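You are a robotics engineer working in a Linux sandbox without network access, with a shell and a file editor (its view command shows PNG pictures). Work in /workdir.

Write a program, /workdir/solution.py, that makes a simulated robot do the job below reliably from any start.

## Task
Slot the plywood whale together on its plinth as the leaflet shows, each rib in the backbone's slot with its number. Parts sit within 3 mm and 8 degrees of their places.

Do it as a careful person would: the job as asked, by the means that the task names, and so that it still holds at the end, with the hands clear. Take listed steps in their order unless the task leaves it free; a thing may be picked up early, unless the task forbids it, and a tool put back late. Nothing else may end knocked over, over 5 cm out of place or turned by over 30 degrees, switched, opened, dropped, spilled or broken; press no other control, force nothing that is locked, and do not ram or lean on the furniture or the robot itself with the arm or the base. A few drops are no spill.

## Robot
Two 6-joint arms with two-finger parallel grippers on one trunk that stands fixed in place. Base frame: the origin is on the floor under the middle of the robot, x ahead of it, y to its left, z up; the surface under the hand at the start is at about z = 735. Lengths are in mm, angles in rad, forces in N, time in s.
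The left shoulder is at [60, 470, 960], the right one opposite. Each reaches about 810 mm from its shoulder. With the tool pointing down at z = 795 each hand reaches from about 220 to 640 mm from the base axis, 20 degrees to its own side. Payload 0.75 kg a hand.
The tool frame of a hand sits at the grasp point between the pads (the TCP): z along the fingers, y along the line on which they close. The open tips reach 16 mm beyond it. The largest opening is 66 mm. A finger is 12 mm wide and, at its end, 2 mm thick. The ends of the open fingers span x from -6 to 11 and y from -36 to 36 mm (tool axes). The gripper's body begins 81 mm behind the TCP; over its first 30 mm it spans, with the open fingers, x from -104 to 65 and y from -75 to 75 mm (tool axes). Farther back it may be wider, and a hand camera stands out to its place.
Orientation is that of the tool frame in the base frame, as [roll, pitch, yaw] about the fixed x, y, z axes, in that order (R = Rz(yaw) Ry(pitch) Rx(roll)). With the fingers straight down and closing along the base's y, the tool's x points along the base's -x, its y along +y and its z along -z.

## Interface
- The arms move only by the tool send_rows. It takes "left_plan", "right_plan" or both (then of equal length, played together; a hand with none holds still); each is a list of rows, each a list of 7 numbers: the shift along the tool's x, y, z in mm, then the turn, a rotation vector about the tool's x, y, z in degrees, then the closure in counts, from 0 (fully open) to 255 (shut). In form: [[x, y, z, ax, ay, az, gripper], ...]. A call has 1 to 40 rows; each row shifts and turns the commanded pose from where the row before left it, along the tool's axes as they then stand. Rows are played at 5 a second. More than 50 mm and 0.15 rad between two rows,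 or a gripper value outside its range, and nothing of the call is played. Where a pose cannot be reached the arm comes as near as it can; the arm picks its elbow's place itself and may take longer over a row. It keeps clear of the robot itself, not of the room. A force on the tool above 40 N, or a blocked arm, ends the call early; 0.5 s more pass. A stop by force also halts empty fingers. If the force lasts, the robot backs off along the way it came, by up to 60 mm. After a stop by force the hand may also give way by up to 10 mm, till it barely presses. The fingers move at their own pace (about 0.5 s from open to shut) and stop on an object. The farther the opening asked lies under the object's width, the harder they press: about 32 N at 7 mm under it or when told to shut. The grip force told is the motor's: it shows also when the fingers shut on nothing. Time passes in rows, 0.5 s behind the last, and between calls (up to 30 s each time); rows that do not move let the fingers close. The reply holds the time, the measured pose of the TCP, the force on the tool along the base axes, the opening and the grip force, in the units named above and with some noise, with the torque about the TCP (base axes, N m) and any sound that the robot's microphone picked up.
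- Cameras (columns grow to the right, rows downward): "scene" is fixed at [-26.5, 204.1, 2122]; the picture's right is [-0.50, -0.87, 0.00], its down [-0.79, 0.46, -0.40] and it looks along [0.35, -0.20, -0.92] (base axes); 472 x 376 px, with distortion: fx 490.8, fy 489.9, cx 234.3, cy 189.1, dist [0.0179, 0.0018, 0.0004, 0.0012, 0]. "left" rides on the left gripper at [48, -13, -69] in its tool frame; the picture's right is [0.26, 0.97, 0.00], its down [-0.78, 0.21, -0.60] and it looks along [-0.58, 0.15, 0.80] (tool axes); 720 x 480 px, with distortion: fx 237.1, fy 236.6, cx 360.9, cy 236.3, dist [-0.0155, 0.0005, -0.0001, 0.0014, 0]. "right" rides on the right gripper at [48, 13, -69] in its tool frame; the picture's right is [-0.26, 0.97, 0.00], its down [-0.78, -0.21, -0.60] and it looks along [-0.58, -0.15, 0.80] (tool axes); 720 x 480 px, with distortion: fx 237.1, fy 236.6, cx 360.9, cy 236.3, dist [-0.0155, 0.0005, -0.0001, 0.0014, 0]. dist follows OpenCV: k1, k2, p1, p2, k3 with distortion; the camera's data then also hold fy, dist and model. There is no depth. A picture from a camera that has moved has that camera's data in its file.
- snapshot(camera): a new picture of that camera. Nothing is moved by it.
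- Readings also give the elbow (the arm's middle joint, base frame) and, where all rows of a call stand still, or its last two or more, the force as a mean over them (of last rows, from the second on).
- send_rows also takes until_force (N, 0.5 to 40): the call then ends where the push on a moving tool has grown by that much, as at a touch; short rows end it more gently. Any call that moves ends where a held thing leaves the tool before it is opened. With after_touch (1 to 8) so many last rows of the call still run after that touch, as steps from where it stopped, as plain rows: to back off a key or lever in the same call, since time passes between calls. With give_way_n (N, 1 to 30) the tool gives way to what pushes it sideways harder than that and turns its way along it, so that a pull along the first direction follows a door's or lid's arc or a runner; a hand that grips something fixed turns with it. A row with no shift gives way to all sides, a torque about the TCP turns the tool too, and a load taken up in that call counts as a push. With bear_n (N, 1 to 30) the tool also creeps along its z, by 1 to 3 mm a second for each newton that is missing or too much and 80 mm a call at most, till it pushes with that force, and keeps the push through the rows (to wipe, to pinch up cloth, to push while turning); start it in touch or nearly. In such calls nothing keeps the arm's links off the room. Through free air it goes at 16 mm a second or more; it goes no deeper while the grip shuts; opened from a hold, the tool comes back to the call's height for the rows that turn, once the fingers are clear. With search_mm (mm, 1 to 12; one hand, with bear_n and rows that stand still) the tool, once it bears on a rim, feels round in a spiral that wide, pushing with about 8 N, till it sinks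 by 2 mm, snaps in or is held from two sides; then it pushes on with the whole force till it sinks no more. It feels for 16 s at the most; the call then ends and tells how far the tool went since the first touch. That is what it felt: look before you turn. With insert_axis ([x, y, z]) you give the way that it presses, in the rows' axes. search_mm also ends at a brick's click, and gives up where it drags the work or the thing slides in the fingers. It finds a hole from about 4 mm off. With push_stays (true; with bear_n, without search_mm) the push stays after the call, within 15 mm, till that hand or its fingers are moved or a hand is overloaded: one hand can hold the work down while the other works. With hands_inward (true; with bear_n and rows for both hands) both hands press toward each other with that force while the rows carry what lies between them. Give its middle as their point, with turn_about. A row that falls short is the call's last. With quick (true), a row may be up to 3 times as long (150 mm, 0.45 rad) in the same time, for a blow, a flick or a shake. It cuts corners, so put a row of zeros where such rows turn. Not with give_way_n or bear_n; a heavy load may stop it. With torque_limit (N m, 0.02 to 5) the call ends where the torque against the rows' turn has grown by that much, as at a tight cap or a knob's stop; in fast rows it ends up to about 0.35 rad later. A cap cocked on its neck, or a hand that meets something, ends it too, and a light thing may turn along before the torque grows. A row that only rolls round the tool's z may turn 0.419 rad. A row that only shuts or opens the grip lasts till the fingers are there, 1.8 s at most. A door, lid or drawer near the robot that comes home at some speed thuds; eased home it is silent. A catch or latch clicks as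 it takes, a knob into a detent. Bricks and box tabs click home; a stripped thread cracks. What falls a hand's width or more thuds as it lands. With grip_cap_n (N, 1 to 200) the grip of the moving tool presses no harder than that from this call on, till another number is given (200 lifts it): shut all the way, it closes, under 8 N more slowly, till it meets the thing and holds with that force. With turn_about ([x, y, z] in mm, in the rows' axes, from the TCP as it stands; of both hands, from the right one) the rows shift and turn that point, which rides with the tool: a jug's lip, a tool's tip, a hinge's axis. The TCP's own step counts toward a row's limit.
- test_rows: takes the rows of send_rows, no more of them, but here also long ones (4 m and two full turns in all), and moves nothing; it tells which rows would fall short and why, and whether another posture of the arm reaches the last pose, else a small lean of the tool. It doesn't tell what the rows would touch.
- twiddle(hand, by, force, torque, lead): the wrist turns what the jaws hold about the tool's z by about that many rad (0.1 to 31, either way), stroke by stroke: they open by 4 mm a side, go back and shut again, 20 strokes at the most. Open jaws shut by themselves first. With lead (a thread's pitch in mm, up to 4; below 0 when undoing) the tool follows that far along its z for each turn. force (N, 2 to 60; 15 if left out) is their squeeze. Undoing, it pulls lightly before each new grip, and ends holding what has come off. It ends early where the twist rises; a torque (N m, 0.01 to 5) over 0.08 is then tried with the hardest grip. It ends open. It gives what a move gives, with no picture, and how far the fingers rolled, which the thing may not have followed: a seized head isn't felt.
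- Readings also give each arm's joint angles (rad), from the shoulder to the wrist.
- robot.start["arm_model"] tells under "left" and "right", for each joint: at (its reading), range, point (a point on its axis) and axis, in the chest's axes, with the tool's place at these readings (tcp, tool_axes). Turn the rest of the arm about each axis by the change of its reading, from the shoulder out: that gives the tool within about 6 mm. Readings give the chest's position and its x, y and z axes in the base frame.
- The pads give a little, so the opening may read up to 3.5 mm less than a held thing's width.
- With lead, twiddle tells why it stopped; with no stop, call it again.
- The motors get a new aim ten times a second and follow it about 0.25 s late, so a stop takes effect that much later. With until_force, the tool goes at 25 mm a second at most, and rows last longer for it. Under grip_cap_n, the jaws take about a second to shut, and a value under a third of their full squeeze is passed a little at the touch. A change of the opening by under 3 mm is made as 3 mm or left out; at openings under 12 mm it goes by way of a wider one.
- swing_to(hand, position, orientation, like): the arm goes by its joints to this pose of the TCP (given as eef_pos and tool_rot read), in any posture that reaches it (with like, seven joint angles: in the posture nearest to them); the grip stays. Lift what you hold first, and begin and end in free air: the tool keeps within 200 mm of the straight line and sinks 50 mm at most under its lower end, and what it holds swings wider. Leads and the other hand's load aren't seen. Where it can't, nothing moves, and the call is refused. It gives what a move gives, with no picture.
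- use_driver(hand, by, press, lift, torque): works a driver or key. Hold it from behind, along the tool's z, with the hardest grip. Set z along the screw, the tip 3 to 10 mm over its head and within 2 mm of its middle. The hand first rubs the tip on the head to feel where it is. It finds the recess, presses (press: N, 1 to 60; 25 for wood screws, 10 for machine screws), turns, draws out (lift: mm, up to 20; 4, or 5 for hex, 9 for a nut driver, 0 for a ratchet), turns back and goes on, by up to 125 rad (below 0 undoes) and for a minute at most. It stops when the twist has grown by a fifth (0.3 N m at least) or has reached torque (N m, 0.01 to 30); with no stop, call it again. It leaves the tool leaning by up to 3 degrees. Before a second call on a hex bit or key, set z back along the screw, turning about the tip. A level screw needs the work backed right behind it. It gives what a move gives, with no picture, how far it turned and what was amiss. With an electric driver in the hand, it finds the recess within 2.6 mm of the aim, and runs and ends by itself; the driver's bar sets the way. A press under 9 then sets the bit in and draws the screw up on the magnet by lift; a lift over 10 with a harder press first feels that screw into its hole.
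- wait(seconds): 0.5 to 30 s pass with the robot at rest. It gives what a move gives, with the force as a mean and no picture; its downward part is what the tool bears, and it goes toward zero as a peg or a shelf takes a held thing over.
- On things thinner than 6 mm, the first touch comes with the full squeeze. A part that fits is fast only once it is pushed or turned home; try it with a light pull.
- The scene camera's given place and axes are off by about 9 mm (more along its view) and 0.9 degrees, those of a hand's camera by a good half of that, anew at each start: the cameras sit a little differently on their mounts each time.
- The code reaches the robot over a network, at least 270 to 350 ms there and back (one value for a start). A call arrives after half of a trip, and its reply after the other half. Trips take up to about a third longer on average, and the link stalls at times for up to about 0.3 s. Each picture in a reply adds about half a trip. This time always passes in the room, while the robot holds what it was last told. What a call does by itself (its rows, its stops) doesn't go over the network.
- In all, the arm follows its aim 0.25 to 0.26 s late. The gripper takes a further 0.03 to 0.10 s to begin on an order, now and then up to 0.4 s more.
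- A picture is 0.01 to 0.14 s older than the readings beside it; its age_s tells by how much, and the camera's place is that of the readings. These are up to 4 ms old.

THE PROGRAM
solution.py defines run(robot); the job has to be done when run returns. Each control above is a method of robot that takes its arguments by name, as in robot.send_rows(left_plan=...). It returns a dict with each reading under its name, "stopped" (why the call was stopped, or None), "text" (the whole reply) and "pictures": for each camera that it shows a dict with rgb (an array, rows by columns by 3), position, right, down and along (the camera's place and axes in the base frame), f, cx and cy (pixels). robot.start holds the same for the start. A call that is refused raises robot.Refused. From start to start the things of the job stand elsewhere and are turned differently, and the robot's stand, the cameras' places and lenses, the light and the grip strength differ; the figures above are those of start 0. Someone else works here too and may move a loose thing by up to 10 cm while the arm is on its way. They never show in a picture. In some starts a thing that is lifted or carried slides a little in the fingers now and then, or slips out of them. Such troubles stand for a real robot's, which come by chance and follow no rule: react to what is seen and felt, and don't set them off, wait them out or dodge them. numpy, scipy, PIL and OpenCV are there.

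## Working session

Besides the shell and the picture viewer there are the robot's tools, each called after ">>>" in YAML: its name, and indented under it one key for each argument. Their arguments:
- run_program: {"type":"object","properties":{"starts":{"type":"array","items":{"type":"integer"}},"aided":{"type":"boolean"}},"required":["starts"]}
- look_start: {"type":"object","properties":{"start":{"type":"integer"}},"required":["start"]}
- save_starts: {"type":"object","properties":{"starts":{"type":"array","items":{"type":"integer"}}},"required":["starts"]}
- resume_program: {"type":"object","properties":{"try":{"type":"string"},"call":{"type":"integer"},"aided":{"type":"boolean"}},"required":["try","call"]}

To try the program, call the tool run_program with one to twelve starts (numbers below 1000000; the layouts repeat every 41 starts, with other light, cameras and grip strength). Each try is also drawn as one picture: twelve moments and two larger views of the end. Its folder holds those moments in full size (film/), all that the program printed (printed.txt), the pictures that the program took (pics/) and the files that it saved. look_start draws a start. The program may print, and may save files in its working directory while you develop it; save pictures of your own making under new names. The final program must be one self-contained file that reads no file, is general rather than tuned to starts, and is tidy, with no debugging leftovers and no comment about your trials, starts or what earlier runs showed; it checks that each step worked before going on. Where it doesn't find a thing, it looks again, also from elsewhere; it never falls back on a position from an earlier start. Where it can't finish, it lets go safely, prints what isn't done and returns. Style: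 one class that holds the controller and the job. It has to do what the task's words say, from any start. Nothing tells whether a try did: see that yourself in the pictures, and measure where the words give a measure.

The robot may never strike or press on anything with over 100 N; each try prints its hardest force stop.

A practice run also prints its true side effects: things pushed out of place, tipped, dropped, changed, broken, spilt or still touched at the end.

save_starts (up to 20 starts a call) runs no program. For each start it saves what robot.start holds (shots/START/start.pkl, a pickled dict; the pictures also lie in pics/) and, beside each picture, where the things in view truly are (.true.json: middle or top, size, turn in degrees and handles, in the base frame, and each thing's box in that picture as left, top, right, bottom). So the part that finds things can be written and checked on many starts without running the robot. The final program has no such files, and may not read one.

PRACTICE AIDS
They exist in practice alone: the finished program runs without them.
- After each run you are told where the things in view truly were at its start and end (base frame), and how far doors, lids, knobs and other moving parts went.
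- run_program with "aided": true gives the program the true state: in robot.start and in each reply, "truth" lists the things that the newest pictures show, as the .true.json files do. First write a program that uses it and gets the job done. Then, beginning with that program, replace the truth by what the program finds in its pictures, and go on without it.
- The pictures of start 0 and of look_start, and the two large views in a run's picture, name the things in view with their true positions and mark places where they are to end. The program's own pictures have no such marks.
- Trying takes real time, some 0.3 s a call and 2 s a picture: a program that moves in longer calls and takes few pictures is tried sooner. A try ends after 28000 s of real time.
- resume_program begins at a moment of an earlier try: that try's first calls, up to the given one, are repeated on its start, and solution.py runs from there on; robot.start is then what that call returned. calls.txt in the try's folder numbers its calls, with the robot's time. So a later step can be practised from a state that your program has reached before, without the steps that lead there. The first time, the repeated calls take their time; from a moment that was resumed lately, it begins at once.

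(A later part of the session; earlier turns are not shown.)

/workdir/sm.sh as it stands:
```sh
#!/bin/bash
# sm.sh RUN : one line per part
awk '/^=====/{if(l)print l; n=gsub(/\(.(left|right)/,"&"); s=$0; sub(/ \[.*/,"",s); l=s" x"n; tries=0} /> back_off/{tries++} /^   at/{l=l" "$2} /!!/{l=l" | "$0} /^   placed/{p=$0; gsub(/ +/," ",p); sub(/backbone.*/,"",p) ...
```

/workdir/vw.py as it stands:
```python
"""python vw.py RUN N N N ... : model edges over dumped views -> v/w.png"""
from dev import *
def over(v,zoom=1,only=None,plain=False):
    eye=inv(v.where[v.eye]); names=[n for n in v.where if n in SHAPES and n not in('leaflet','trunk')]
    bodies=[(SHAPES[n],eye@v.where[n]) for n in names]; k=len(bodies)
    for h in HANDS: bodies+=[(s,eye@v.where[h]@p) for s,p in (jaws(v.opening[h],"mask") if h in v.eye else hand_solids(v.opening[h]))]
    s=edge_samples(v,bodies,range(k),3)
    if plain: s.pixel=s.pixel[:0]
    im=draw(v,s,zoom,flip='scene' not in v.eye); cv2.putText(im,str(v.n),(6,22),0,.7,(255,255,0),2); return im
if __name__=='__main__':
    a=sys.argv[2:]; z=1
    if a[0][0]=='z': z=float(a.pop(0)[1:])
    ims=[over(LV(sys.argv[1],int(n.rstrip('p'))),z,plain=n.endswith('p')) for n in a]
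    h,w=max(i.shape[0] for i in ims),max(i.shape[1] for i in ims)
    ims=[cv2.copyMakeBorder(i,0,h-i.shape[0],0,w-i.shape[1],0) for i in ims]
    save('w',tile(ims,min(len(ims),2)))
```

```bash
cd /workdir; ls; mkdir -p old/src_030 && cp src/* old/src_030/; ls runs 2>/dev/null | tail; ./sm.sh 030_start12
```

```text
F.pkl
G6.pkl
ba2.py
base.py
bone.pkl
bone2.pkl
build.sh
cal.pkl
cal2.pkl
cams.pkl
cm.py
dev.py
ed.py
ex_a.py
ex_b.py
ex_c.py
ex_d.py
ex_e.py
ex_f.py
exp
fake.py
fing.pkl
fluke.pkl
fv.py
held.pkl
id1.py
id2.py
id3.py
id4.py
id5.py
ih.sh
ja.py
jp.py
kin.py
lg.sh
lib.py
mounts.pkl
old
parts.pkl
parts.py
pics
pl.py
rackfr.pkl
rk.py
runs
shots
shp.py
sl.py
sm.sh
solution.py
src
ss.py
st.py
start0
t.py
t2.py
t3.py
t4.py
v
vw.py
worlds.pkl
zm.py
029_start7
029_start8
030_start10
030_start11
030_start12
030_start17
030_start3
030_start5
030_start7
030_start9
name plate x1 16 5 5 16 5 1 1 16 5 placed [ 0.02 0.01 0.29 -0.11 0.03 0.31] 
teal wave x1 16 5 1 placed [-0.23 -0.07 0.43 -0.09 -0.25 -0.02] 
blue wave x1 16 5 1 placed [-0. 0.03 -0.45 -0.18 -0.31 -0.01] 
front leg x1 16 5 1 placed [-0.24 0.06 -0.26 -0.17 -0.17 -0.07] 
hind leg x1 16 5 1 placed [ 0.11 0.09 -1.08 -0.51 0.1 0.07] 
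backbone x1 26 12 1 placed [-0.52 -0.08 0.03 -0.3 -0.16 -0.04] 
rib 1 x1 52 35 21 10 1 placed [ 0. 0.1 -0.15 0.09 0.15 -0.02] 
rib 2 x1 55 38 21 10 1 placed [-0.06 -0.1 0.07 0.02 -0.09 0.03] 
rib 3 x1 58 41 21 10 1 placed [ 0.02 0.01 -0.55 0.15 0.04 0.32] 
rib 4 x1 59 42 21 10 1 placed [-0.04 0.01 -0.65 -0.18 -0.14 0.05] 
rib 5 x1 58 41 21 10 1 placed [-0.06 0.03 -0.98 -0.12 0.22 0.34] 
rib 6 x1 56 40 21 10 1 placed [ 0.08 -0.09 -0.29 -0.06 -0.05 -0.25] 
rib 7 x3 54 38 38 21 21 54 38 21 10 1 placed [-0.02 0.03 0.48 -0.24 -0.24 -0.14] 
rib 8 x1 52 35 21 10 1 placed [-0.36 0.14 -0.45 0.43 0.58 0.1 ] 
rib 9 x1 49 32 21 21 49 32 21 10 1 placed [ 0. -0.07 -0.47 -0.26 -0.53 0.18] 
rib 10 x1 43 29 18 7 1 placed [-0.04 0.01 -0.1 0.13 -0.22 0.05] 
rib 11 x1 39 26 16 6 1 placed [-0.06 0.07 0.18 0.29 -0.23 -0. ] 
rib 12 x1 35 24 15 4 1 placed [-0.01 0.01 0.4 0.04 0.27 0.05] 
fluke x1 18 7 1 placed [ 0.08 0.05 0.19 -0.03 -0.04 0.57] 
spout x1 | !! TROUBLE in steady Trouble the backbone is not where it was | !! TROUBLE in find_part Trouble the spout is not to be found | !! TROUBLE in find_part Trouble the spout is not to be f
```

```bash
cd /workdir; cat sm.sh lg.sh ih.sh build.sh ed.py; wc src/*
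```

```text
#!/bin/bash
# sm.sh RUN : one line per part
awk '/^=====/{if(l)print l; n=gsub(/\(.(left|right)/,"&"); s=$0; sub(/ \[.*/,"",s); l=s" x"n; tries=0} /> back_off/{tries++} /^   at/{l=l" "$2} /!!/{l=l" | "$0} /^   placed/{p=$0; gsub(/ +/," ",p); sub(/backbone.*/,"",p); l=l p} /steadying False/{l=l" NOSTEADY"} END{print l}' /workdir/runs/$1/log.txt | cut -c7-${2:-200}
#!/bin/bash
# lg.sh RUN FROM TO : log between two patterns, compact
awk "/$2/{p=1} p&&/$3/&&!/$2/{exit} p" /workdir/runs/$1/log.txt | sed -E 's/ +/ /g' | cut -c1-${4:-190}
#!/bin/bash
# in-hand x,z,ry per look, one line per attempt
awk '/^=====/{printf "\n%s %s:", $2,$3} /> hand_over/{printf " HO"} /> set_in/{printf " SET"} /in hand/{s=$0; gsub(/[\[\]]/," ",s); split(s,a," "); t=sprintf("%.0f,%.0f,%.0f",a[3],a[5],a[7]); gsub(/-0/,"0",t); if(t!=last)printf " %s",t; else printf "."; last=t} /!! TROUBLE/{printf " !!"} END{print ""}' /workdir/runs/$1/log.txt | cut -c1-${2:-230}
#!/bin/bash
cd /workdir; cat src/[a-w]_*.py > solution.py; for f in "$@"; do cat $f >> solution.py; done; python -c "import ast;ast.parse(open('solution.py').read())"
def sub(f,a,b,n=1):
    f='/workdir/src/'+f; s=open(f).read(); assert s.count(a)>=1,(f,a); open(f,'w').write(s.replace(a,b) if n==0 else s.replace(a,b,n))
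def cut(f,a,b,new):
    f='/workdir/src/'+f; s=open(f).read(); i=s.index(a); j=s.index(b,i+1) if b else len(s); open(f,'w').write(s[:i]+new+s[j:])
  305  1600 12112 src/a_geom.py
  261  2174 14530 src/b_model.py
  317  2131 16711 src/c_vision.py
  349  2093 18447 src/d_core.py
  109   746  6362 src/e_plan.py
  482  2618 24314 src/f_job.py
   53   333  3155 src/x_log.py
 1876 11695 95631 total
```

```bash
cd /workdir; cat src/f_job.py
```

```text
    # ------------------------------------------------------------ finding the kit

    @staticmethod
    def play_of(name):
        """How loosely a part sits in a slot."""
        if name == "fluke":
            return spread((1, 0.3, 1), (0.5, 2, 0.5))
        if name == "backbone":
            return spread((1, 0.2, 0.3), (0.7, 0.15, 0.15))
        return spread((0.3, 0.15, 0.2), (0.7, 0.4, 0.25))

    def carriers(self, name):
        """A thing and all that it stands on, down to the table or a hand."""
        parent = self.nodes[name].parent
        return [name] + (self.carriers(parent) if parent in SHAPES else [])

    def held_by(self, hand):
        return [name for name in self.family(hand) if name in SHAPES]

    def allow_for(self, name, size):
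        """Allows that a thing has slid in the fingers, in its slot or over the table by about `size` mm."""
        node = self.nodes[name]
        if node.parent in HANDS:
            wobble = min(size, 1) if self.arms[node.parent].grasp.width < 7 else size
            self.loosen(name, spread((size, 0.05 * wobble, size), (0.2 * wobble, 2 * size, 0.2 * wobble)), inv(node.place) @ PAD)
        elif name in STATIONS:
            self.loosen(name, spread((1, 1, 0), (0, 0, 0.4)) * size)
        elif node.parent is None:
            self.loosen(name, spread(0.5, 1) * size, move(*SHAPES[name].points.mean(0)))
        else:
            self.loosen(name, self.play_of(name) * size / 3)
            if node.parent == SEATS[name][0]:
                self.loosen(name, spread((0, 0, 0.5), (0, 0.4, 0)) * size)

    def look(self, hand, *names):
        """Corrects the estimate by a picture from a hand, and checks that these things are where it has them.

        Where one of them, or what it stands on, or the hand's load is not met as expected, a wider fit is tried.
        """
        keys = list(dict.fromkeys(key for name in (*names, *self.held_by(hand)) for key in self.carriers(name)))
        wanted = list(dict.fromkeys(member for key in keys for member in self.family(key)))
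        for name in wanted:
            if self.nodes[name].parent:
                self.loosen(name, spread(0.05, 0.05))

        def share(samples, key):
            own = samples.names == key
            return share_met(samples.hit[own if own.sum() > 20 else np.isin(samples.names, self.family(key))])

        view, before = self.picture(hand), self.remember()
        best = self.register(view, wanted)
        for size in (3, 10):
            doubtful = [key for key in keys if share(best, key) < 0.6]
            if not doubtful:
                break
            kept = self.remember()
            self.recall(before)
            for key in doubtful:
                self.allow_for(key, size)
            again = self.register(view, wanted)
            if sum(share(again, key) - share(best, key) for key in keys) > 0.15:
                best = again
            else:
                self.recall(kept)
        say('   shares', *[f'{key.replace(" ", "")}:{share(best, key):.2f}/{(best.names == key).sum()}' for key in keys if share(best, key) < 0.7])
        for key in reversed(keys):
            if share(best, key) < 0.28 and key not in self.held_by(hand):
                self.recall(before)
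                self.missing.add(key)
                raise Trouble(f"the {key} is not where it was")

    def park(self, hand):
        tool = facing((300, SIDE[hand] * 560, 1000), 0)
        if apart(self.where(hand), tool) > 50:
            self.travel(hand, tool)

    def view_from(self, hand, target, distance, yaw, pitch, back=0):
        """Points a hand at a target, or from `back` mm nearer past it; turns and leans it otherwise where it must."""
        changes = sorted(product((0, -20, -40, -60), (0, 10, -10, 20, 30, 45), (0, 50, 100)), key=np.linalg.norm)
        tools = (facing(target, distance, SIDE[hand] * (yaw + inward), pitch + lean) @ move(back + nearer)
                 for inward, lean, nearer in changes)
        tool = next((tool for tool in tools if self.margin(hand, tool) > 3), None)
        if tool is None:
            raise Trouble(f"the {hand} hand cannot look that far")
        self.park(OTHER[hand])
        self.travel(hand, tool, None if self.held_by(hand) else 66)

    def locate(self, name, hand=None):
        """Finds a thing on the table from above it, anywhere within a hand's length of its estimate.

        The backbone on its rest looks much the same one slot farther on, so that is tried as well.
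        """
        for distance, yaw, pitch in ((240, 0, 0), (180, -35, 15), (290, -15, 20)):
            middle = apply(self.where(name), SHAPES[name].points.mean(0))
            hand = hand or HANDS[int(middle[1] < 0)]
            self.view_from(hand, middle, distance, yaw, pitch, 60)
            view, before, fits = self.picture(hand), self.remember(), []
            places = self.where(name), self.search(view, name, 90, np.arange(-15, 16, 5))[1]
            for place, along in product(places, (0, -24, 24) if name == "rest" else (0,)):
                if apart(self.where(name), place @ move(along)) > 10:
                    self.allow_for(name, 15)
                self.observe(name, view.eye, place @ move(along), spread(6, 2.5))
                fits.append((share_met(self.register(view, self.family(name)).hit), self.remember()))
                self.recall(before)
            share, memory = best_of(fits)
            say('locate', name, np.round([fit[0] for fit in fits], 2), deg(inv(places[0]) @ places[1]))
            if share > 0.75:
                self.recall(memory)
                self.missing.discard(name)
                return
        self.missing.add(name)
        raise Trouble(f"the {name} is not to be found")

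    def survey(self):
        """Finds the plinth, the racks and the rest of the kit from above, and then from near by."""
        for hand in HANDS:
            self.calibrate_fingers(hand)
            self.park(hand)
        view = self.picture("scene")
        for name, (guess, span, angle) in STATIONS.items():
            place = self.where("plinth") @ move(*guess) if guess else move(460, 20, TABLE_TOP) @ turn("z", -90)
            self.attach(name, None, place, spread((span, span, 0), (0, 0, angle)))
            for part, (store, spot, _) in STORES.items():
                if store == name:
                    self.attach(part, name, spot, self.play_of(part))
            score, place = self.search(view, name, span, np.arange(-angle, angle + 1, 5))
            self.observe(name, view.eye, place, spread(4, 2))
            say('found', name, round(score, 2), deg(place))
        self.attach("leaflet", None, self.where("rest") @ move(0, 28), np.zeros(6))
        for hand in HANDS:
            self.locate("plinth", hand)
            for distance, yaw, pitch in ((170, -30, 20), (130, -60, 15), (130, -90, 30), (130, 0, 30)):
                self.view_from(hand, apply(self.where("plinth"), (-SIDE[hand] * 70, 0, 20)), distance, yaw, pitch)
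                self.look(hand, "plinth")
            self.locate(hand + " rack")
        self.locate("rest")
        self.locate("block")
        self.attach("leaflet", None, self.where("rest") @ move(0, 28), np.zeros(6))

    def survey_again(self):
        """Looks from above whether anything on the table has been moved, and finds it anew if so."""
        for hand in HANDS:
            self.park(hand)
        view = self.picture("scene")
        names = [name for name in STATIONS if name == "plinth" or len(self.family(name)) > 1]
        for name in names:
            score, place = self.search(view, name, 130, np.arange(-45, 46, 5))
            say('found again', name, round(score, 2), deg(inv(self.where(name)) @ place))
            if score > 0.5 and apart(self.where(name), place) > 15:
                self.attach(name, None, place, spread((100, 100, 0), (0, 0, 20)))
                self.observe(name, view.eye, place, spread(4, 2))
                self.missing.add(name)
            else:
                self.allow_for(name, 3)
        for name in names:
            if name in self.missing:
                self.locate(name)

    def recognise(self, view, name, spot):
        """Tries where a part may be in a view: as estimated, in its store, in its seat or lying about a spot."""
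        node, before, middle = self.nodes[name], self.remember(), move(*SHAPES[name].points.mean(0))
        others = [(shape, place) for other, shape, place in self.bodies(view, []) if other != name]
        guesses = [(node.parent, node.place, spread(2, 3)), (*STORES[name][:2], spread(1.5, 2)),
                   (*SEATS[name][:2], spread((1, 1, 3), 2))]
        for height in (0, 18):
            place = lying_place(view, self.where(view.eye), others, name, move(*spot, TABLE_TOP + height))
            guesses += [(None, place, spread(3, 3)), (None, place, spread(6, 12))]
        best = (0, before)
        for parent, place, sigma in guesses:
            self.attach(name, parent, place, sigma, middle)
            hits = self.register(view, [name]).hit
            say('  guess', parent, hits.sum(), len(hits), deg(self.where(name)))
            best = best_of([best, (hits.sum() - 0.6 * len(hits) - 5, self.remember())])
            self.recall(before)
        self.recall(best[1])
        return best[0] > 0

    def find_part(self, name):
        """Looks for a part where it was last, then at its store and its seat, and then all over the table."""
        last, store = self.where(name)[:2, 3], (self.where(STORES[name][0]) @ STORES[name][1])[:2, 3]
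        views = [(last, 0), (last, -60), (store, 0), (self.seat(name)[:2, 3], -30)]
        views += [(spot, 0) for spot in sorted(TABLE_SPOTS, key=lambda spot: np.linalg.norm(spot - last))[:16]]
        for spot, yaw in views:
            hand = HANDS[int(spot[1] < 0)]
            self.view_from(hand, (*spot, TABLE_TOP + 60), 150, yaw, 10, 30)
            if self.recognise(self.picture(hand), name, spot):
                self.missing.discard(name)
                return
        raise Trouble(f"the {name} is not to be found")

    # ------------------------------------------------------------ handling a part

    def holds(self, hand):
        arm = self.arms[hand]
        return arm.grasp is not None and -max(3, arm.grasp.width / 6) < arm.opening - arm.grasp.width < 3

    def roomy_opening(self, hand, name, grasp, tool):
        """An opening that leaves the fingers about as far from a part as from its neighbours."""
        obstacles = self.obstacles(hand, [name])
        extras = [extra for extra in (18, 14, 11, 8) if extra <= grasp.slack
                  and self.clearance(hand_solids(grasp.width + extra), tool, obstacles) > extra / 3]
        return grasp.width + max(extras, default=min(grasp.slack, 7))

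    def grip(self, hand, name, grasp, way):
        """Comes in along `way`, looking, and shuts the fingers on a part; checks that they have it."""
        def goal(back):
            return move(*(-back * way)) @ self.where(name) @ grasp.tool @ PAD

        arm = self.arms[hand]
        arm.way_out = -way
        for back, stride in ((30, 15), (14, 7), (5, 4), (0, 3)):
            self.look(hand, name)
            self.advance(hand, PAD, goal(back), way, stride, back > 10)
            if (goal(back) - self.where(hand) @ PAD)[:3, 3] @ way > 2.2 + back / 4:
                raise Trouble(f"the fingers do not get to the {name}")
        self.trim(hand, PAD, goal(0), way, 1.2)
        say('   grip miss', deg(inv(goal(0)) @ self.where(hand) @ PAD))
        arm.grasp = grasp
        self.play(hand, [], 0, still=3)
        if not self.holds(hand):
            raise Trouble(f"the fingers have missed the {name}")
        place = PAD @ twist(untwist(inv(self.where(hand) @ PAD) @ goal(0)) * (1, 0, 1, 0, 1, 0)) @ inv(grasp.tool @ PAD)
        sigma = spread((1, 0.25, 1), (0.6, 2, 0.5)) if grasp.width < 7 else spread((1, 0.7, 1), (2.5, 2, 2))
        self.attach(name, hand, place, sigma, inv(place) @ PAD)

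    def let_go(self, hand, name):
        """Opens the fingers and draws the hand out."""
        arm = self.arms[hand]
        grasp, arm.grasp = arm.grasp, None
        if grasp.axial:
            arm.way_out = -self.where(hand)[:3, 2]
        self.relax(hand)
        self.play(hand, [], self.roomy_opening(hand, name, grasp, self.where(hand)), still=3)
        self.back_off(hand, 26)

    def reach_for(self, hand, name, grasp):
        tool = self.where(name) @ grasp.tool
        way = tool[:3, 2] if grasp.axial else -UP
        self.park(OTHER[hand])
        self.travel(hand, raised(self.arms[hand], move(*(-85 * way)) @ tool, 0), self.roomy_opening(hand, name, grasp, tool))
        self.grip(hand, name, grasp, way)
        self.arms[hand].way_out = UP

    def pick(self, hand, name, grasp):
        below = self.carriers(name)[1:]
        self.reach_for(hand, name, grasp)
        for thing in below:
            self.allow_for(thing, 0.5)
        self.back_off(hand, 8 + (SEATS[name][2][0] if "plinth" in below else STORES[name][2]), 50)
        self.check_load(hand, name, *below)

    def check_load(self, hand, name, *others):
        if not self.holds(hand):
            raise Trouble(f"the {name} has slipped out of the fingers")
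        self.look(hand, *others)
        say('   in hand', deg(inv(PAD) @ self.nodes[name].place @ self.arms[hand].grasp.tool @ PAD))

    def hand_over(self, hand, name, grasp, place):
        """Passes a part to this hand from the other, at a place in the air."""
        giver = OTHER[hand]
        self.park(hand)
        self.travel(giver, place @ inv(self.nodes[name].place))
        self.check_load(giver, name)
        tool = self.where(name) @ grasp.tool
        self.travel(hand, tool @ move(z=-60), grasp.width + min(grasp.slack, 12))
        self.grip(hand, name, grasp, tool[:3, 2])
        self.arms[hand].way_out, self.arms[giver].way_out = None, -self.where(giver)[:3, 2]
        self.let_go(giver, name)
        self.park(giver)
        self.allow_for(name, 1)
        self.check_load(hand, name)

    def steady(self, name, turned):
        """Sets the free hand's fingertips on the whale's back where a part might tip it."""
        hand, support, _ = STEADY[name]
        tool = None if self.held_by(hand) else self.steadying_pose(name, turned)
        say('   steadying', tool is not None)
        if tool is not None:
            tips = inv(self.where(support)) @ tool @ PAD
            self.travel(hand, raised(self.arms[hand], tool, 60), 0)
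            self.arms[hand].way_out = UP
            for height, stride in ((14, 12), (0, 4)):
                self.look(hand, support)
                self.advance(hand, PAD, move(z=height) @ self.where(support) @ tips, -UP, stride, height > 0)
            say('   steady miss', deg(inv(self.where(support) @ tips) @ self.where(hand) @ PAD))
        return tool is not None

    def touched(self, name):
        """Allows for what a part in the fingers, and the work that it has met, may have given."""
        self.allow_for(name, 0.6)
        self.allow_for("plinth", 0.4)
        if name == "backbone" or SEATS[name][0] == "backbone":
            for member in ("backbone", *LEG_SLOTS):
                if self.nodes[member].parent == "plinth":
                    self.loosen(member, self.play_of(member))
        if SEATS[name][0] == "backbone":
            self.loosen("backbone", spread(0, (0, 1, 0)), move(np.clip(SEATS[name][1][0, 3], *LEG_SLOTS.values())))

    def lower(self, hand, name, turned):
        """Takes a held part through the mouths of its slots toward its seat; tells whether it is well inside."""
        parent, _, gates = SEATS[name]
        for height in (*[gate + 4 for gate in gates], max(gates[-1] - 7, 1), 1):
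            for _ in range(2):
                above = self.where(name)[2, 3] - self.seat(name)[2, 3]
                if above < height + 1.5:
                    break
                free = height > gates[0]
                seat = self.seat(name) if above > gates[-1] - 3 else self.home(name)
                self.advance(hand, self.nodes[name].place, move(z=height) @ seat @ turned, -UP, 6 if free else 3, free)
                if not free:
                    self.touched(name)
                self.check_load(hand, name, parent)
                say('   at', round(height), deg(inv(move(z=height) @ self.seat(name) @ turned) @ self.where(name)),
                    'seat off', (self.seat(name) - self.home(name))[:3, 3])
            if self.where(name)[2, 3] - self.seat(name)[2, 3] > max(height + 3, gates[-1] - 5.5):
                return False
        return True

    def set_in(self, hand, name, turned):
        """Lowers a part into its seat, anew each time that it catches, and lets go."""
        def goal(height):
            return move(z=height) @ self.seat(name) @ turned

        arm, (parent, spot, gates) = self.arms[hand], SEATS[name]
        self.park(OTHER[hand])
        self.travel(hand, raised(arm, goal(gates[0]) @ inv(self.nodes[name].place), 70))
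        steadied = name in STEADY and self.steady(name, turned)
        for _ in range(4):
            arm.way_out = UP
            self.check_load(hand, name, parent)
            self.advance(hand, self.nodes[name].place, goal(gates[0] + 18), -UP, 14)
            self.check_load(hand, name, parent)
            if self.lower(hand, name, turned):
                break
            self.back_off(hand, goal(gates[0] + 8)[2, 3] - self.where(name)[2, 3], 20)
            self.touched(name)
        else:
            raise Trouble(f"the {name} does not go into its seat")
        self.attach(name, parent, spot @ turned, self.play_of(name) * 2)
        self.let_go(hand, name)
        if steadied:
            self.back_off(OTHER[hand], 5, 55)
        self.loosen(name, spread((0, 0, 2), (0, 1.5, 0)))
        self.look(hand, name)
        say('   placed', deg(inv(spot @ turned) @ self.nodes[name].place), 'backbone', deg(inv(self.seat('backbone')) @ self.where('backbone')))

    def put_down(self, hand):
        """Sets what a hand holds down on the freest place of the table."""
        arm, name, solids, obstacles = self.arms[hand], self.held_by(hand)[0], self.load(hand), self.obstacles(hand)
        corners = np.vstack([apply(place, shape.points) for shape, place in solids])
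        tools = [facing((x, y, TABLE_TOP + 2), corners[:, 2].max(), yaw) for x, y in TABLE_SPOTS for yaw in (0, -90, 90)]
        tool = max(tools, key=lambda tool: min(self.margin(hand, tool),
                                               self.clearance(solids, move(z=20) @ tool, obstacles)))
        self.travel(hand, raised(arm, tool, 60))
        arm.way_out = UP
        self.advance(hand, PAD, tool @ PAD, -UP, 8, False)
        self.attach(name, None, self.where(name), spread(5, 10))
        self.missing.add(name)
        self.let_go(hand, name)

    def draw_in_plinth(self):
        """Slides the plinth a little toward the robot, by the name plate that stands in it."""
        name = "name plate"
        place, grasps = self.nodes[name].place, self.grasps[name]
        costs = {hand: self.efforts(hand, name, grasps, self.where(name), 0, 8) for hand in HANDS}
        _, hand, k = min((cost + grasp.cost, hand, k) for hand in HANDS for k, (cost, grasp) in enumerate(zip(costs[hand], grasps)))
        self.reach_for(hand, name, grasps[k])
        self.attach(name, "plinth", place, self.play_of(name))
        start, inward = self.where(hand), -self.where("plinth")[:3, 1]
        room = (self.where("block") - self.where("plinth"))[:3, 3] @ inward - 102
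        for aim in range(5, 65, 5):
            self.steer(hand, PAD, move(*(inward * aim)) @ start @ PAD, inward, False)
            if (self.where(hand) - start)[:3, 3] @ inward > min(room, 30):
                break
        self.nodes["plinth"].place = move(*(self.where(hand) - start)[:2, 3]) @ self.where("plinth")
        self.allow_for("plinth", 5)
        self.let_go(hand, name)
        self.look(hand, name)

    # ------------------------------------------------------------ the job

    def seated(self, name):
        parent, spot, _ = SEATS[name]
        node = self.nodes[name]
        return name not in self.missing and node.parent == parent and node.place[2, 3] - spot[2, 3] < 2.2

    def install(self, name):
        """Brings a part to its seat, from wherever it is."""
        for hand in HANDS:
            if self.held_by(hand) and name not in self.held_by(hand):
                self.put_down(hand)
        if name in self.missing:
            self.find_part(name)
        if self.seated(name):
            return
        chain, turned = self.plan(name)
        say('=====', name, [(h, deg(g.tool @ PAD), g.width) for h, g, _ in chain])
        for _, grasp, _ in chain:
            grasp.cost += 2
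        if self.nodes[name].parent not in HANDS:
            self.pick(chain[0][0], name, chain[0][1])
        for hand, grasp, place in chain[1:]:
            self.hand_over(hand, name, grasp, place)
        self.set_in(chain[-1][0], name, turned)
        if name == "name plate" and self.seated(name) and self.where("plinth")[0, 3] > 480:
            self.draw_in_plinth()

    def inspect(self):
        """Looks the whole whale over from both sides."""
        for hand in HANDS:
            for x, yaw in ((60, -20), (170, -50)):
                self.view_from(hand, apply(self.where("plinth"), (-SIDE[hand] * x, 0, 90)), 130, yaw, 30)
                self.look(hand, *SEATS)
            self.park(hand)
        for name in SEATS:
            say('   final', name, min((deg(inv(self.home(name) @ turn("z", t)) @ self.where(name)) for t in (0, 180)), key=lambda d: abs(d[3:]).max()))

    def clear_hands(self):
        """Gets the hands out of their work after a step that failed; each keeps what it still holds."""
        for hand, arm in self.arms.items():
            if self.held_by(hand) and not self.holds(hand):
                name = self.held_by(hand)[0]
                self.attach(name, None, move(*self.where(name)[:2, 3], TABLE_TOP + 3) @ turn("x", 90), spread(5, 10))
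                self.missing.add(name)
            if arm.grasp is not None and not self.held_by(hand):
                grasp, arm.grasp = arm.grasp, None
                self.play(hand, [], grasp.width + min(grasp.slack, 8), still=3)
            if arm.way_out is not None:
                self.back_off(hand, 30, 50)

    def undone(self):
        return [name for name in SEATS if name not in self.nodes or not self.seated(name)]

    def build(self):
        """Takes the steps in their order; after one that fails it clears the hands, looks anew and goes on."""
        attempts, surveyed, failed = Counter(), False, False
        while True:
            name = next(iter(self.undone()), None)
            attempts[name] += 1
            if attempts[name] > MOST_ATTEMPTS + (name == next(iter(SEATS))):
                return
            try:
                if failed:
                    self.clear_hands()
                    if surveyed:
                        self.survey_again()
                failed = False
                if not surveyed:
                    self.survey()
                    surveyed = True
                elif name:
                    self.install(name)
                else:
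                    self.inspect()
                    if not self.undone():
                        return
            except Trouble as trouble:
                print(f"Trying again: {trouble}")
                failed = True
                if surveyed and name and self.nodes[name].parent not in HANDS:
                    self.missing.add(name)

    def finish(self):
        """Leaves the hands empty and clear, and tells what is not done."""
        for hand in HANDS:
            try:
                self.clear_hands()
                if self.held_by(hand):
                    self.put_down(hand)
                self.park(hand)
            except Trouble as trouble:
                print(f"The {hand} hand is not clear: {trouble}")
        print(f"Not in place: {', '.join(self.undone())}." if self.undone() else "The whale is built.")


def run(robot):
    builder = WhaleBuilder(robot)
    try:
        builder.build()
    finally:
        builder.finish()
```

```bash
cd /workdir; ./lg.sh 030_start12 '===== spout' 'TROUBLE in find_part' | head -90; ls runs/030_start12 | head -20
```

```text
===== spout [('left', array([ 0. , 0. , 54.52, 0. , 180. , 0. ]), 6.0)]
 > pick left spout
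 > travel right
r t 2622.3 at [ 300.5 -559. 996.7] lag [ 4 5 7 -11 -9 5] sag [ 6 -7 12 -11 -6 6] F [5.4, -1.4, -0.2] op 47.0 
 > travel left 24.0
l t 2629.7 at [546.8 521.2 888.4] lag [ 1 -4 -1 -9 -1 7] sag [-2 9 7 -9 0 4] F [3.8, 0.1, 1.8] op 24.0 
 > grip left spout
 reg 310 left camera spout:49/49 leftrack:437/441 moved [ 0.53 -1.07 -0.49 -0.19 0.08 0.21]
 shares
 > advance left 15
l t 2631.7 at [547. 519.5 876.4] lag [-3 -6 4 -6 0 5] sag [-2 8 5 -5 -1 5] F [-4.9, -0.2, 1.2] op 24.0 
l t 2633.3 at [547. 519.4 861.3] lag [ -1 -2 -12 -8 10 9] sag [-1 10 0 -8 4 7] F [2.0, 0.0, 3.0] op 24.0 
l t 2634.9 at [546.7 519.6 846.3] lag [-1 -4 -9 -9 6 7] sag [-1 10 -1 -9 4 7] F [2.7, -0.4, 3.0] op 24.0 
l t 2636.3 at [546.8 519.9 831.2] lag [ -1 -2 -12 -10 6 5] sag [ -1 11 -3 -10 4 6] F [1.8, 0.0, 2.5] op 24.0 
 reg 311 left camera spout:84/84 leftrack:442/453 moved [ 0.02 0.03 -0.09 -0.04 0.09 -0.05]
 shares
 > advance left 7
l t 2638.2 at [546.7 519.4 826.2] lag [ -1 -4 -8 -13 2 9] sag [ 0 11 -2 -11 3 8] F [2.3, 0.1, 2.4] op 24.0 
l t 2639.6 at [546.6 519.6 820.2] lag [ -1 -3 -9 -10 1 9] sag [ -1 11 -2 -11 2 8] F [2.1, 0.4, 3.9] op 24.0 
l t 2641.0 at [545.9 519.4 815. ] lag [ 0 -4 -6 -11 0 11] sag [ 0 11 -2 -11 1 9] F [2.5, 0.7, 2.3] op 24.0 
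 reg 312 left camera spout:112/112 leftrack:421/432 moved [ 0.09 0.16 0.09 0.04 0.05 -0.01]
 shares
 > advance left 4
l t 2642.9 at [546.2 519.5 813. ] lag [ -1 -5 -8 -11 4 7] sag [ 0 11 -2 -11 1 9] F [1.7, -0.4, 1.8] op 24.0 
l t 2644.3 at [545.9 519.5 809.9] lag [ 0 -4 -10 -11 8 5] sag [ 0 11 -2 -11 1 9] F [2.2, 0.8, 2.5] op 24.0 
l t 2645.7 at [545.8 519.6 807.1] lag [ -1 -4 -10 -11 7 4] sag [ 0 11 -2 -11 1 9] F [1.1, 0.0, 2.0] op 24.0 
 reg 313 left camera spout:119/121 leftrack:410/424 moved [-0.04 -0.05 -0.04 -0.02 0.01 0.03]
 shares
 > advance left 3
l t 2647.6 at [545.8 519.6 803.4] lag [ -1 1 -1 -10 7 2] sag [ 0 11 -2 -11 1 9] F [-8.7, -1.6, 1.6] op 24.0 
l t 2649.0 at [546.6 519.3 801.9] lag [ 0 -2 -11 -11 6 4] sag [ 0 11 -2 -11 1 9] F [3.1, -0.5, 2.5] op 24.0 
 grip miss [-0.11 0.5 -0.49 -0.06 -0.09 0.21]
l t 2650.6 at [546.4 519.5 801.2] lag [ -1 -2 -9 -11 2 4] sag [ 0 11 -2 -11 1 9] F [3.5, 0.9, 6.7] op 5.0 
 > back_off left 20.5 50
l t 2652.0 at [546.1 519.5 801.4] lag [ 0 11 -1 -11 2 7] sag [ 0 11 -2 -11 1 9] F [-2.8, -0.2, -1.9] op 5.0 
 > advance left 6
l t 2653.4 at [545.7 519.5 805.9] lag [-1 26 3 -8 2 4] sag [ 0 11 -2 -11 1 9] F [0.0, 0.2, -4.8] op 5.0 
l t 2654.8 at [545.7 519.6 810.4] lag [ 0 27 4 -13 1 8] sag [ 0 11 -2 -11 1 9] F [-1.1, -0.3, -4.7] op 5.0 
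l t 2656.2 at [545.3 519.2 816.1] lag [ 0 26 3 -11 5 8] sag [ 0 11 -2 -11 1 9] F [1.1, 0.2, -4.4] op 5.0 
l t 2657.6 at [545.2 519.2 820.2] lag [ 0 28 0 -10 6 6] sag [ 0 11 -2 -11 1 9] F [-0.2, -0.1, -3.9] op 5.0 
l t 2659.0 at [545.8 519.3 821.5] lag [ 0 28 1 -10 6 6] sag [ 0 11 -2 -11 1 9] F [0.3, -0.3, -4.5] op 5.0 
l t 2661.0 at [546.4 519.1 871.4] lag [-1 29 1 -8 5 0] sag [-1 12 -3 -9 3 4] F [-0.6, -0.3, -4.6] op 5.0 
 reg 314 left camera leftrack:438/449 spout:76/76 moved [ 0.22 -0.21 -0.21 -0.02 -0. -0. ]
 shares
 in hand [-0.23 -0.06 0.1 0.14 0.48 -0.18]
 > set_in left spout
 > travel left
l t 2669.2 at [521.8 237.7 995.4] lag [ 3 8 3 -14 3 0] sag [ 5 20 -3 -14 4 3] F [-11.7, 6.0, -4.3] op 5.0 
 > steady spout
 steadying True
 > travel right 0
r t 2676.0 at [495. 25.3 937.3] lag [-2 -2 0 10 9 -3] sag [-3 9 -3 4 4 -3] F [-9.4, -9.4, -0.2] op 0.0 
 reg 315 right camera rib8:54/81 backbone:14/39 rib1:3/8 rib2:11/16 rib6:52/65 rib3:47/66 rib4:18/40 rib5:41/49 rib10:6/6 rib9:43/57 rib7:43/76 plinth:30/30 frontleg:2/4 tealwave:7/7 moved [
 reg 315 right camera rib8:58/86 backbone:14/39 rib1:4/9 rib2:10/13 rib6:51/64 rib3:46/62 rib4:21/44 rib5:41/48 rib10:6/6 rib9:42/54 rib7:46/78 plinth:35/35 frontleg:2/4 tealwave:7/7 hindleg
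 reg 315 right camera rib8:55/82 backbone:15/40 rib1:4/10 rib2:13/15 rib6:50/63 rib3:48/64 rib4:21/41 rib5:41/49 rib10:5/5 rib9:42/57 rib7:47/80 plinth:34/34 frontleg:2/4 tealwave:7/7 hindle
 shares rib8:0.67/81 backbone:0.40/39
 > advance right 12
r t 2678.4 at [495.7 25. 930.9] lag [-2 -3 -6 6 6 -6] sag [-2 5 -1 6 4 -5] F [1.6, 1.2, 2.6] op 0.0 
r t 2680.0 at [495. 26.2 914.4] lag [-2 -2 -7 8 7 -6] sag [-2 4 -1 6 5 -4] F [0.8, 2.3, 2.3] op 0.0 
r t 2681.4 at [495.7 25.6 898.3] lag [-2 -3 2 5 9 0] sag [-1 9 -1 6 6 -2] F [-9.4, -9.1, 0.5] op 0.0 
r t 2682.8 at [496.3 26.7 892.6] lag [ -1 -4 -12 9 9 -8] sag [-1 9 -2 6 6 -3] F [1.4, 2.5, 3.3] op 0.0 
 reg 316 right camera rib8:62/99 backbone:9/56 rib6:35/52 rib3:26/36 rib4:6/11 rib5:25/33 rib10:71/79 rib11:11/11 rib9:73/121 rib7:42/76 plinth:41/42 frontleg:4/7 tealwave:9/9 moved [-0.05 0
 reg 316 right camera rib8:61/99 backbone:9/56 rib6:35/51 rib3:28/40 rib4:4/8 rib5:22/31 rib10:69/78 rib11:12/12 rib9:74/121 rib7:44/76 plinth:40/41 frontleg:4/6 tealwave:9/10 moved [ 0.01 0
 reg 316 right camera rib8:61/99 backbone:8/56 rib6:34/51 rib3:28/39 rib4:5/9 rib5:23/29 rib10:70/78 rib11:12/12 rib9:75/125 rib7:42/77 plinth:40/41 frontleg:4/6 tealwave:9/10 moved [ 0.05 0
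 shares rib8:0.63/99 backbone:0.21/56
!! TROUBLE in steady Trouble the backbone is not where it was
 > clear_hands
 > back_off right 30 50
r t 2685.7 at [495.9 26. 891.7] lag [-1 8 0 8 8 -4] sag [-1 9 -2 6 6 -3] F [-4.3, -4.4, -1.6] op 0.0 
 > advance right 6
r t 2687.1 at [496.3 26.9 895.6] lag [ 0 23 2 0 7 6] sag [-1 9 -2 6 6 -3] F [-1.9, -0.5, -3.7] op 0.0 
r t 2688.5 at [495.8 26.5 896.5] lag [ -1 22 18 -1 -10 6] sag [-1 9 -2 6 6 -3] F [0.3, 1.3, -5.0] op 0.0 
r t 2689.9 at [496.6 26.8 905.4] lag [-1 21 2 5 8 2] sag [-1 9 -2 6 6 -3] F [-2.2, -2.4, -4.3] op 0.0 
r t 2691.3 at [497.1 26.6 906. ] lag [-1 29 0 10 6 -6] sag [-1 9 -2 6 6 -3] F [2.4, 1.9, -3.9] op 0.0 
r t 2692.7 at [496.9 26.6 909.6] lag [-1 30 -8 9 2 -6] sag [-1 9 -2 6 6 -3] F [11.2, 11.6, -1.1] op 0.0 
r t 2694.1 at [497.4 26.9 916.7] lag [-1 25 3 8 1 -6] sag [-1 9 -2 6 6 -3] F [-0.3, -0.8, -4.2] op 0.0 
r t 2695.5 at [497.1 26.5 918.8] lag [ -1 28 2 12 4 -10] sag [-1 9 -2 6 6 -3] F [-0.5, 0.3, -5.0] op 0.0 
r t 2696.9 at [497.4 26.3 919.7] lag [ 0 26 5 8 0 -7] sag [-1 9 -2 6 6 -3] F [0.7, 0.5, -3.7] op 0.0 
r t 2698.3 at [497. 27.8 925. ] lag [-1 27 -7 5 10 1] sag [-1 9 -2 6 6 -3] F [-1.3, -1.3, -3.8] op 0.0 
r t 2700.3 at [497.1 27.3 969.3] lag [ 0 39 -19 5 23 -3] sag [ 0 13 -7 6 11 -4] F [-0.5, 0.7, -4.2] op 0.0 
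 > survey_again
 > travel left
l t 2706.0 at [ 302. 560. 1000.] lag [ 8 5 -5 -7 -2 4] sag [ 5 -4 1 -9 -2 2] F [6.0, 1.8, 1.5] op 5.0 
 > travel right
r t 2711.8 at [ 302.1 -558.3 997.8] lag [ 4 11 -2 -17 -2 6] sag [ 5 -1 3 -11 2 6] F [5.4, -1.7, 0.7] op 0.0 
found again plinth 0.74 [-3.06 0. 0. 0. 0. 0. ]
 > install backbone
 > put_down left
 > travel left
l t 2718.7 at [299.7 87.2 852.3] lag [ -2 8 14 -16 3 0] sag [ 2 18 6 -13 0 2] F [-3.3, 7.3, 0.3] op 5.0 
calls.txt
film
film.png
log.txt
pics
printed.txt
solution.py
steer.txt
view_000.pkl
view_001.pkl
view_002.pkl
view_003.pkl
view_004.pkl
view_005.pkl
view_006.pkl
view_007.pkl
view_008.pkl
view_009.pkl
view_010.pkl
view_011.pkl
```

```bash
cd /workdir; export OMP_NUM_THREADS=1; python vw.py 030_start12 315 316 315p 316p; ./lg.sh 030_start12 '===== fluke' '===== spout' 330 | grep -E "reg|shares|placed|steady" | tail -20
```

```text
 > steady fluke
 steadying True
 reg 302 left camera rib4:77/107 backbone:293/341 rib1:92/105 rib2:115/118 rib6:72/97 rib3:96/111 rib5:104/120 rib10:44/48 rib12:35/36 rib11:44/47 rib9:60/63 rib7:70/81 rib8:58/69 plinth:32/33 bluewave:13/13 frontleg:27/50 nameplate:34/34 hindleg:14/20 moved [-0.28 0.27 -0.21 -0.12 0.12 0.1 ]
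 shares
 reg 303 left camera rib4:102/144 backbone:204/265 rib1:106/122 rib2:136/151 rib6:88/122 rib3:136/162 rib5:109/144 rib10:49/58 rib12:39/41 rib11:46/46 rib9:65/72 rib7:87/103 rib8:65/79 plinth:35/35 bluewave:2/2 frontleg:38/54 nameplate:45/45 hindleg:17/23 moved [-0.26 -0.09 -0.11 0.01 0.13 0.06]
 shares
 steady miss [-0.89 0.61 -0.15 0.12 0.64 0.06]
 reg 304 right camera backbone:125/171 rib10:19/37 rib12:62/69 rib11:41/55 rib9:31/38 rib7:2/2 rib8:14/15 plinth:35/35 tealwave:17/21 fluke:231/237 moved [-0.63 -0.8 3.49 0.27 0.24 0.08]
 shares
 reg 305 right camera backbone:96/148 rib10:34/65 rib12:77/87 rib11:71/98 rib9:9/16 rib8:0/1 plinth:12/12 tealwave:0/1 fluke:236/242 moved [-0.09 0.32 0.15 0.03 -0.02 0.01]
 shares backbone:0.65/148 plinth:0.70/12
 reg 306 right camera backbone:88/139 rib10:42/81 rib12:84/92 rib11:77/106 rib9:0/7 plinth:21/21 fluke:242/245 moved [-0.14 0.11 0.07 0.01 -0.03 -0.01]
 shares backbone:0.63/139
 reg 307 right camera backbone:102/153 rib10:51/71 rib12:87/96 rib11:87/114 rib9:0/4 plinth:17/17 fluke:218/223 moved [ 0.17 -0.09 -0.06 -0.36 -0.04 0. ]
 shares backbone:0.67/153
 reg 308 right camera backbone:108/160 rib10:35/44 rib12:89/97 rib11:86/117 rib9:0/1 plinth:16/16 fluke:212/218 moved [ 0.02 0.06 0.09 0.12 0. -0.05]
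 shares backbone:0.67/160
 reg 309 right camera fluke:123/124 backbone:87/135 rib10:47/76 rib12:53/58 rib11:62/72 rib9:44/79 rib7:8/9 rib8:40/54 plinth:27/27 tealwave:5/7 moved [ 0.45 -0.07 0.28 -0.03 -0.07 0.77]
 shares backbone:0.65/135
 placed [ 0.08 0.05 0.19 -0.03 -0.04 0.57] backbone [-0. 0.47 -0.12 -0.23 -0.22 -0.1 ]
```

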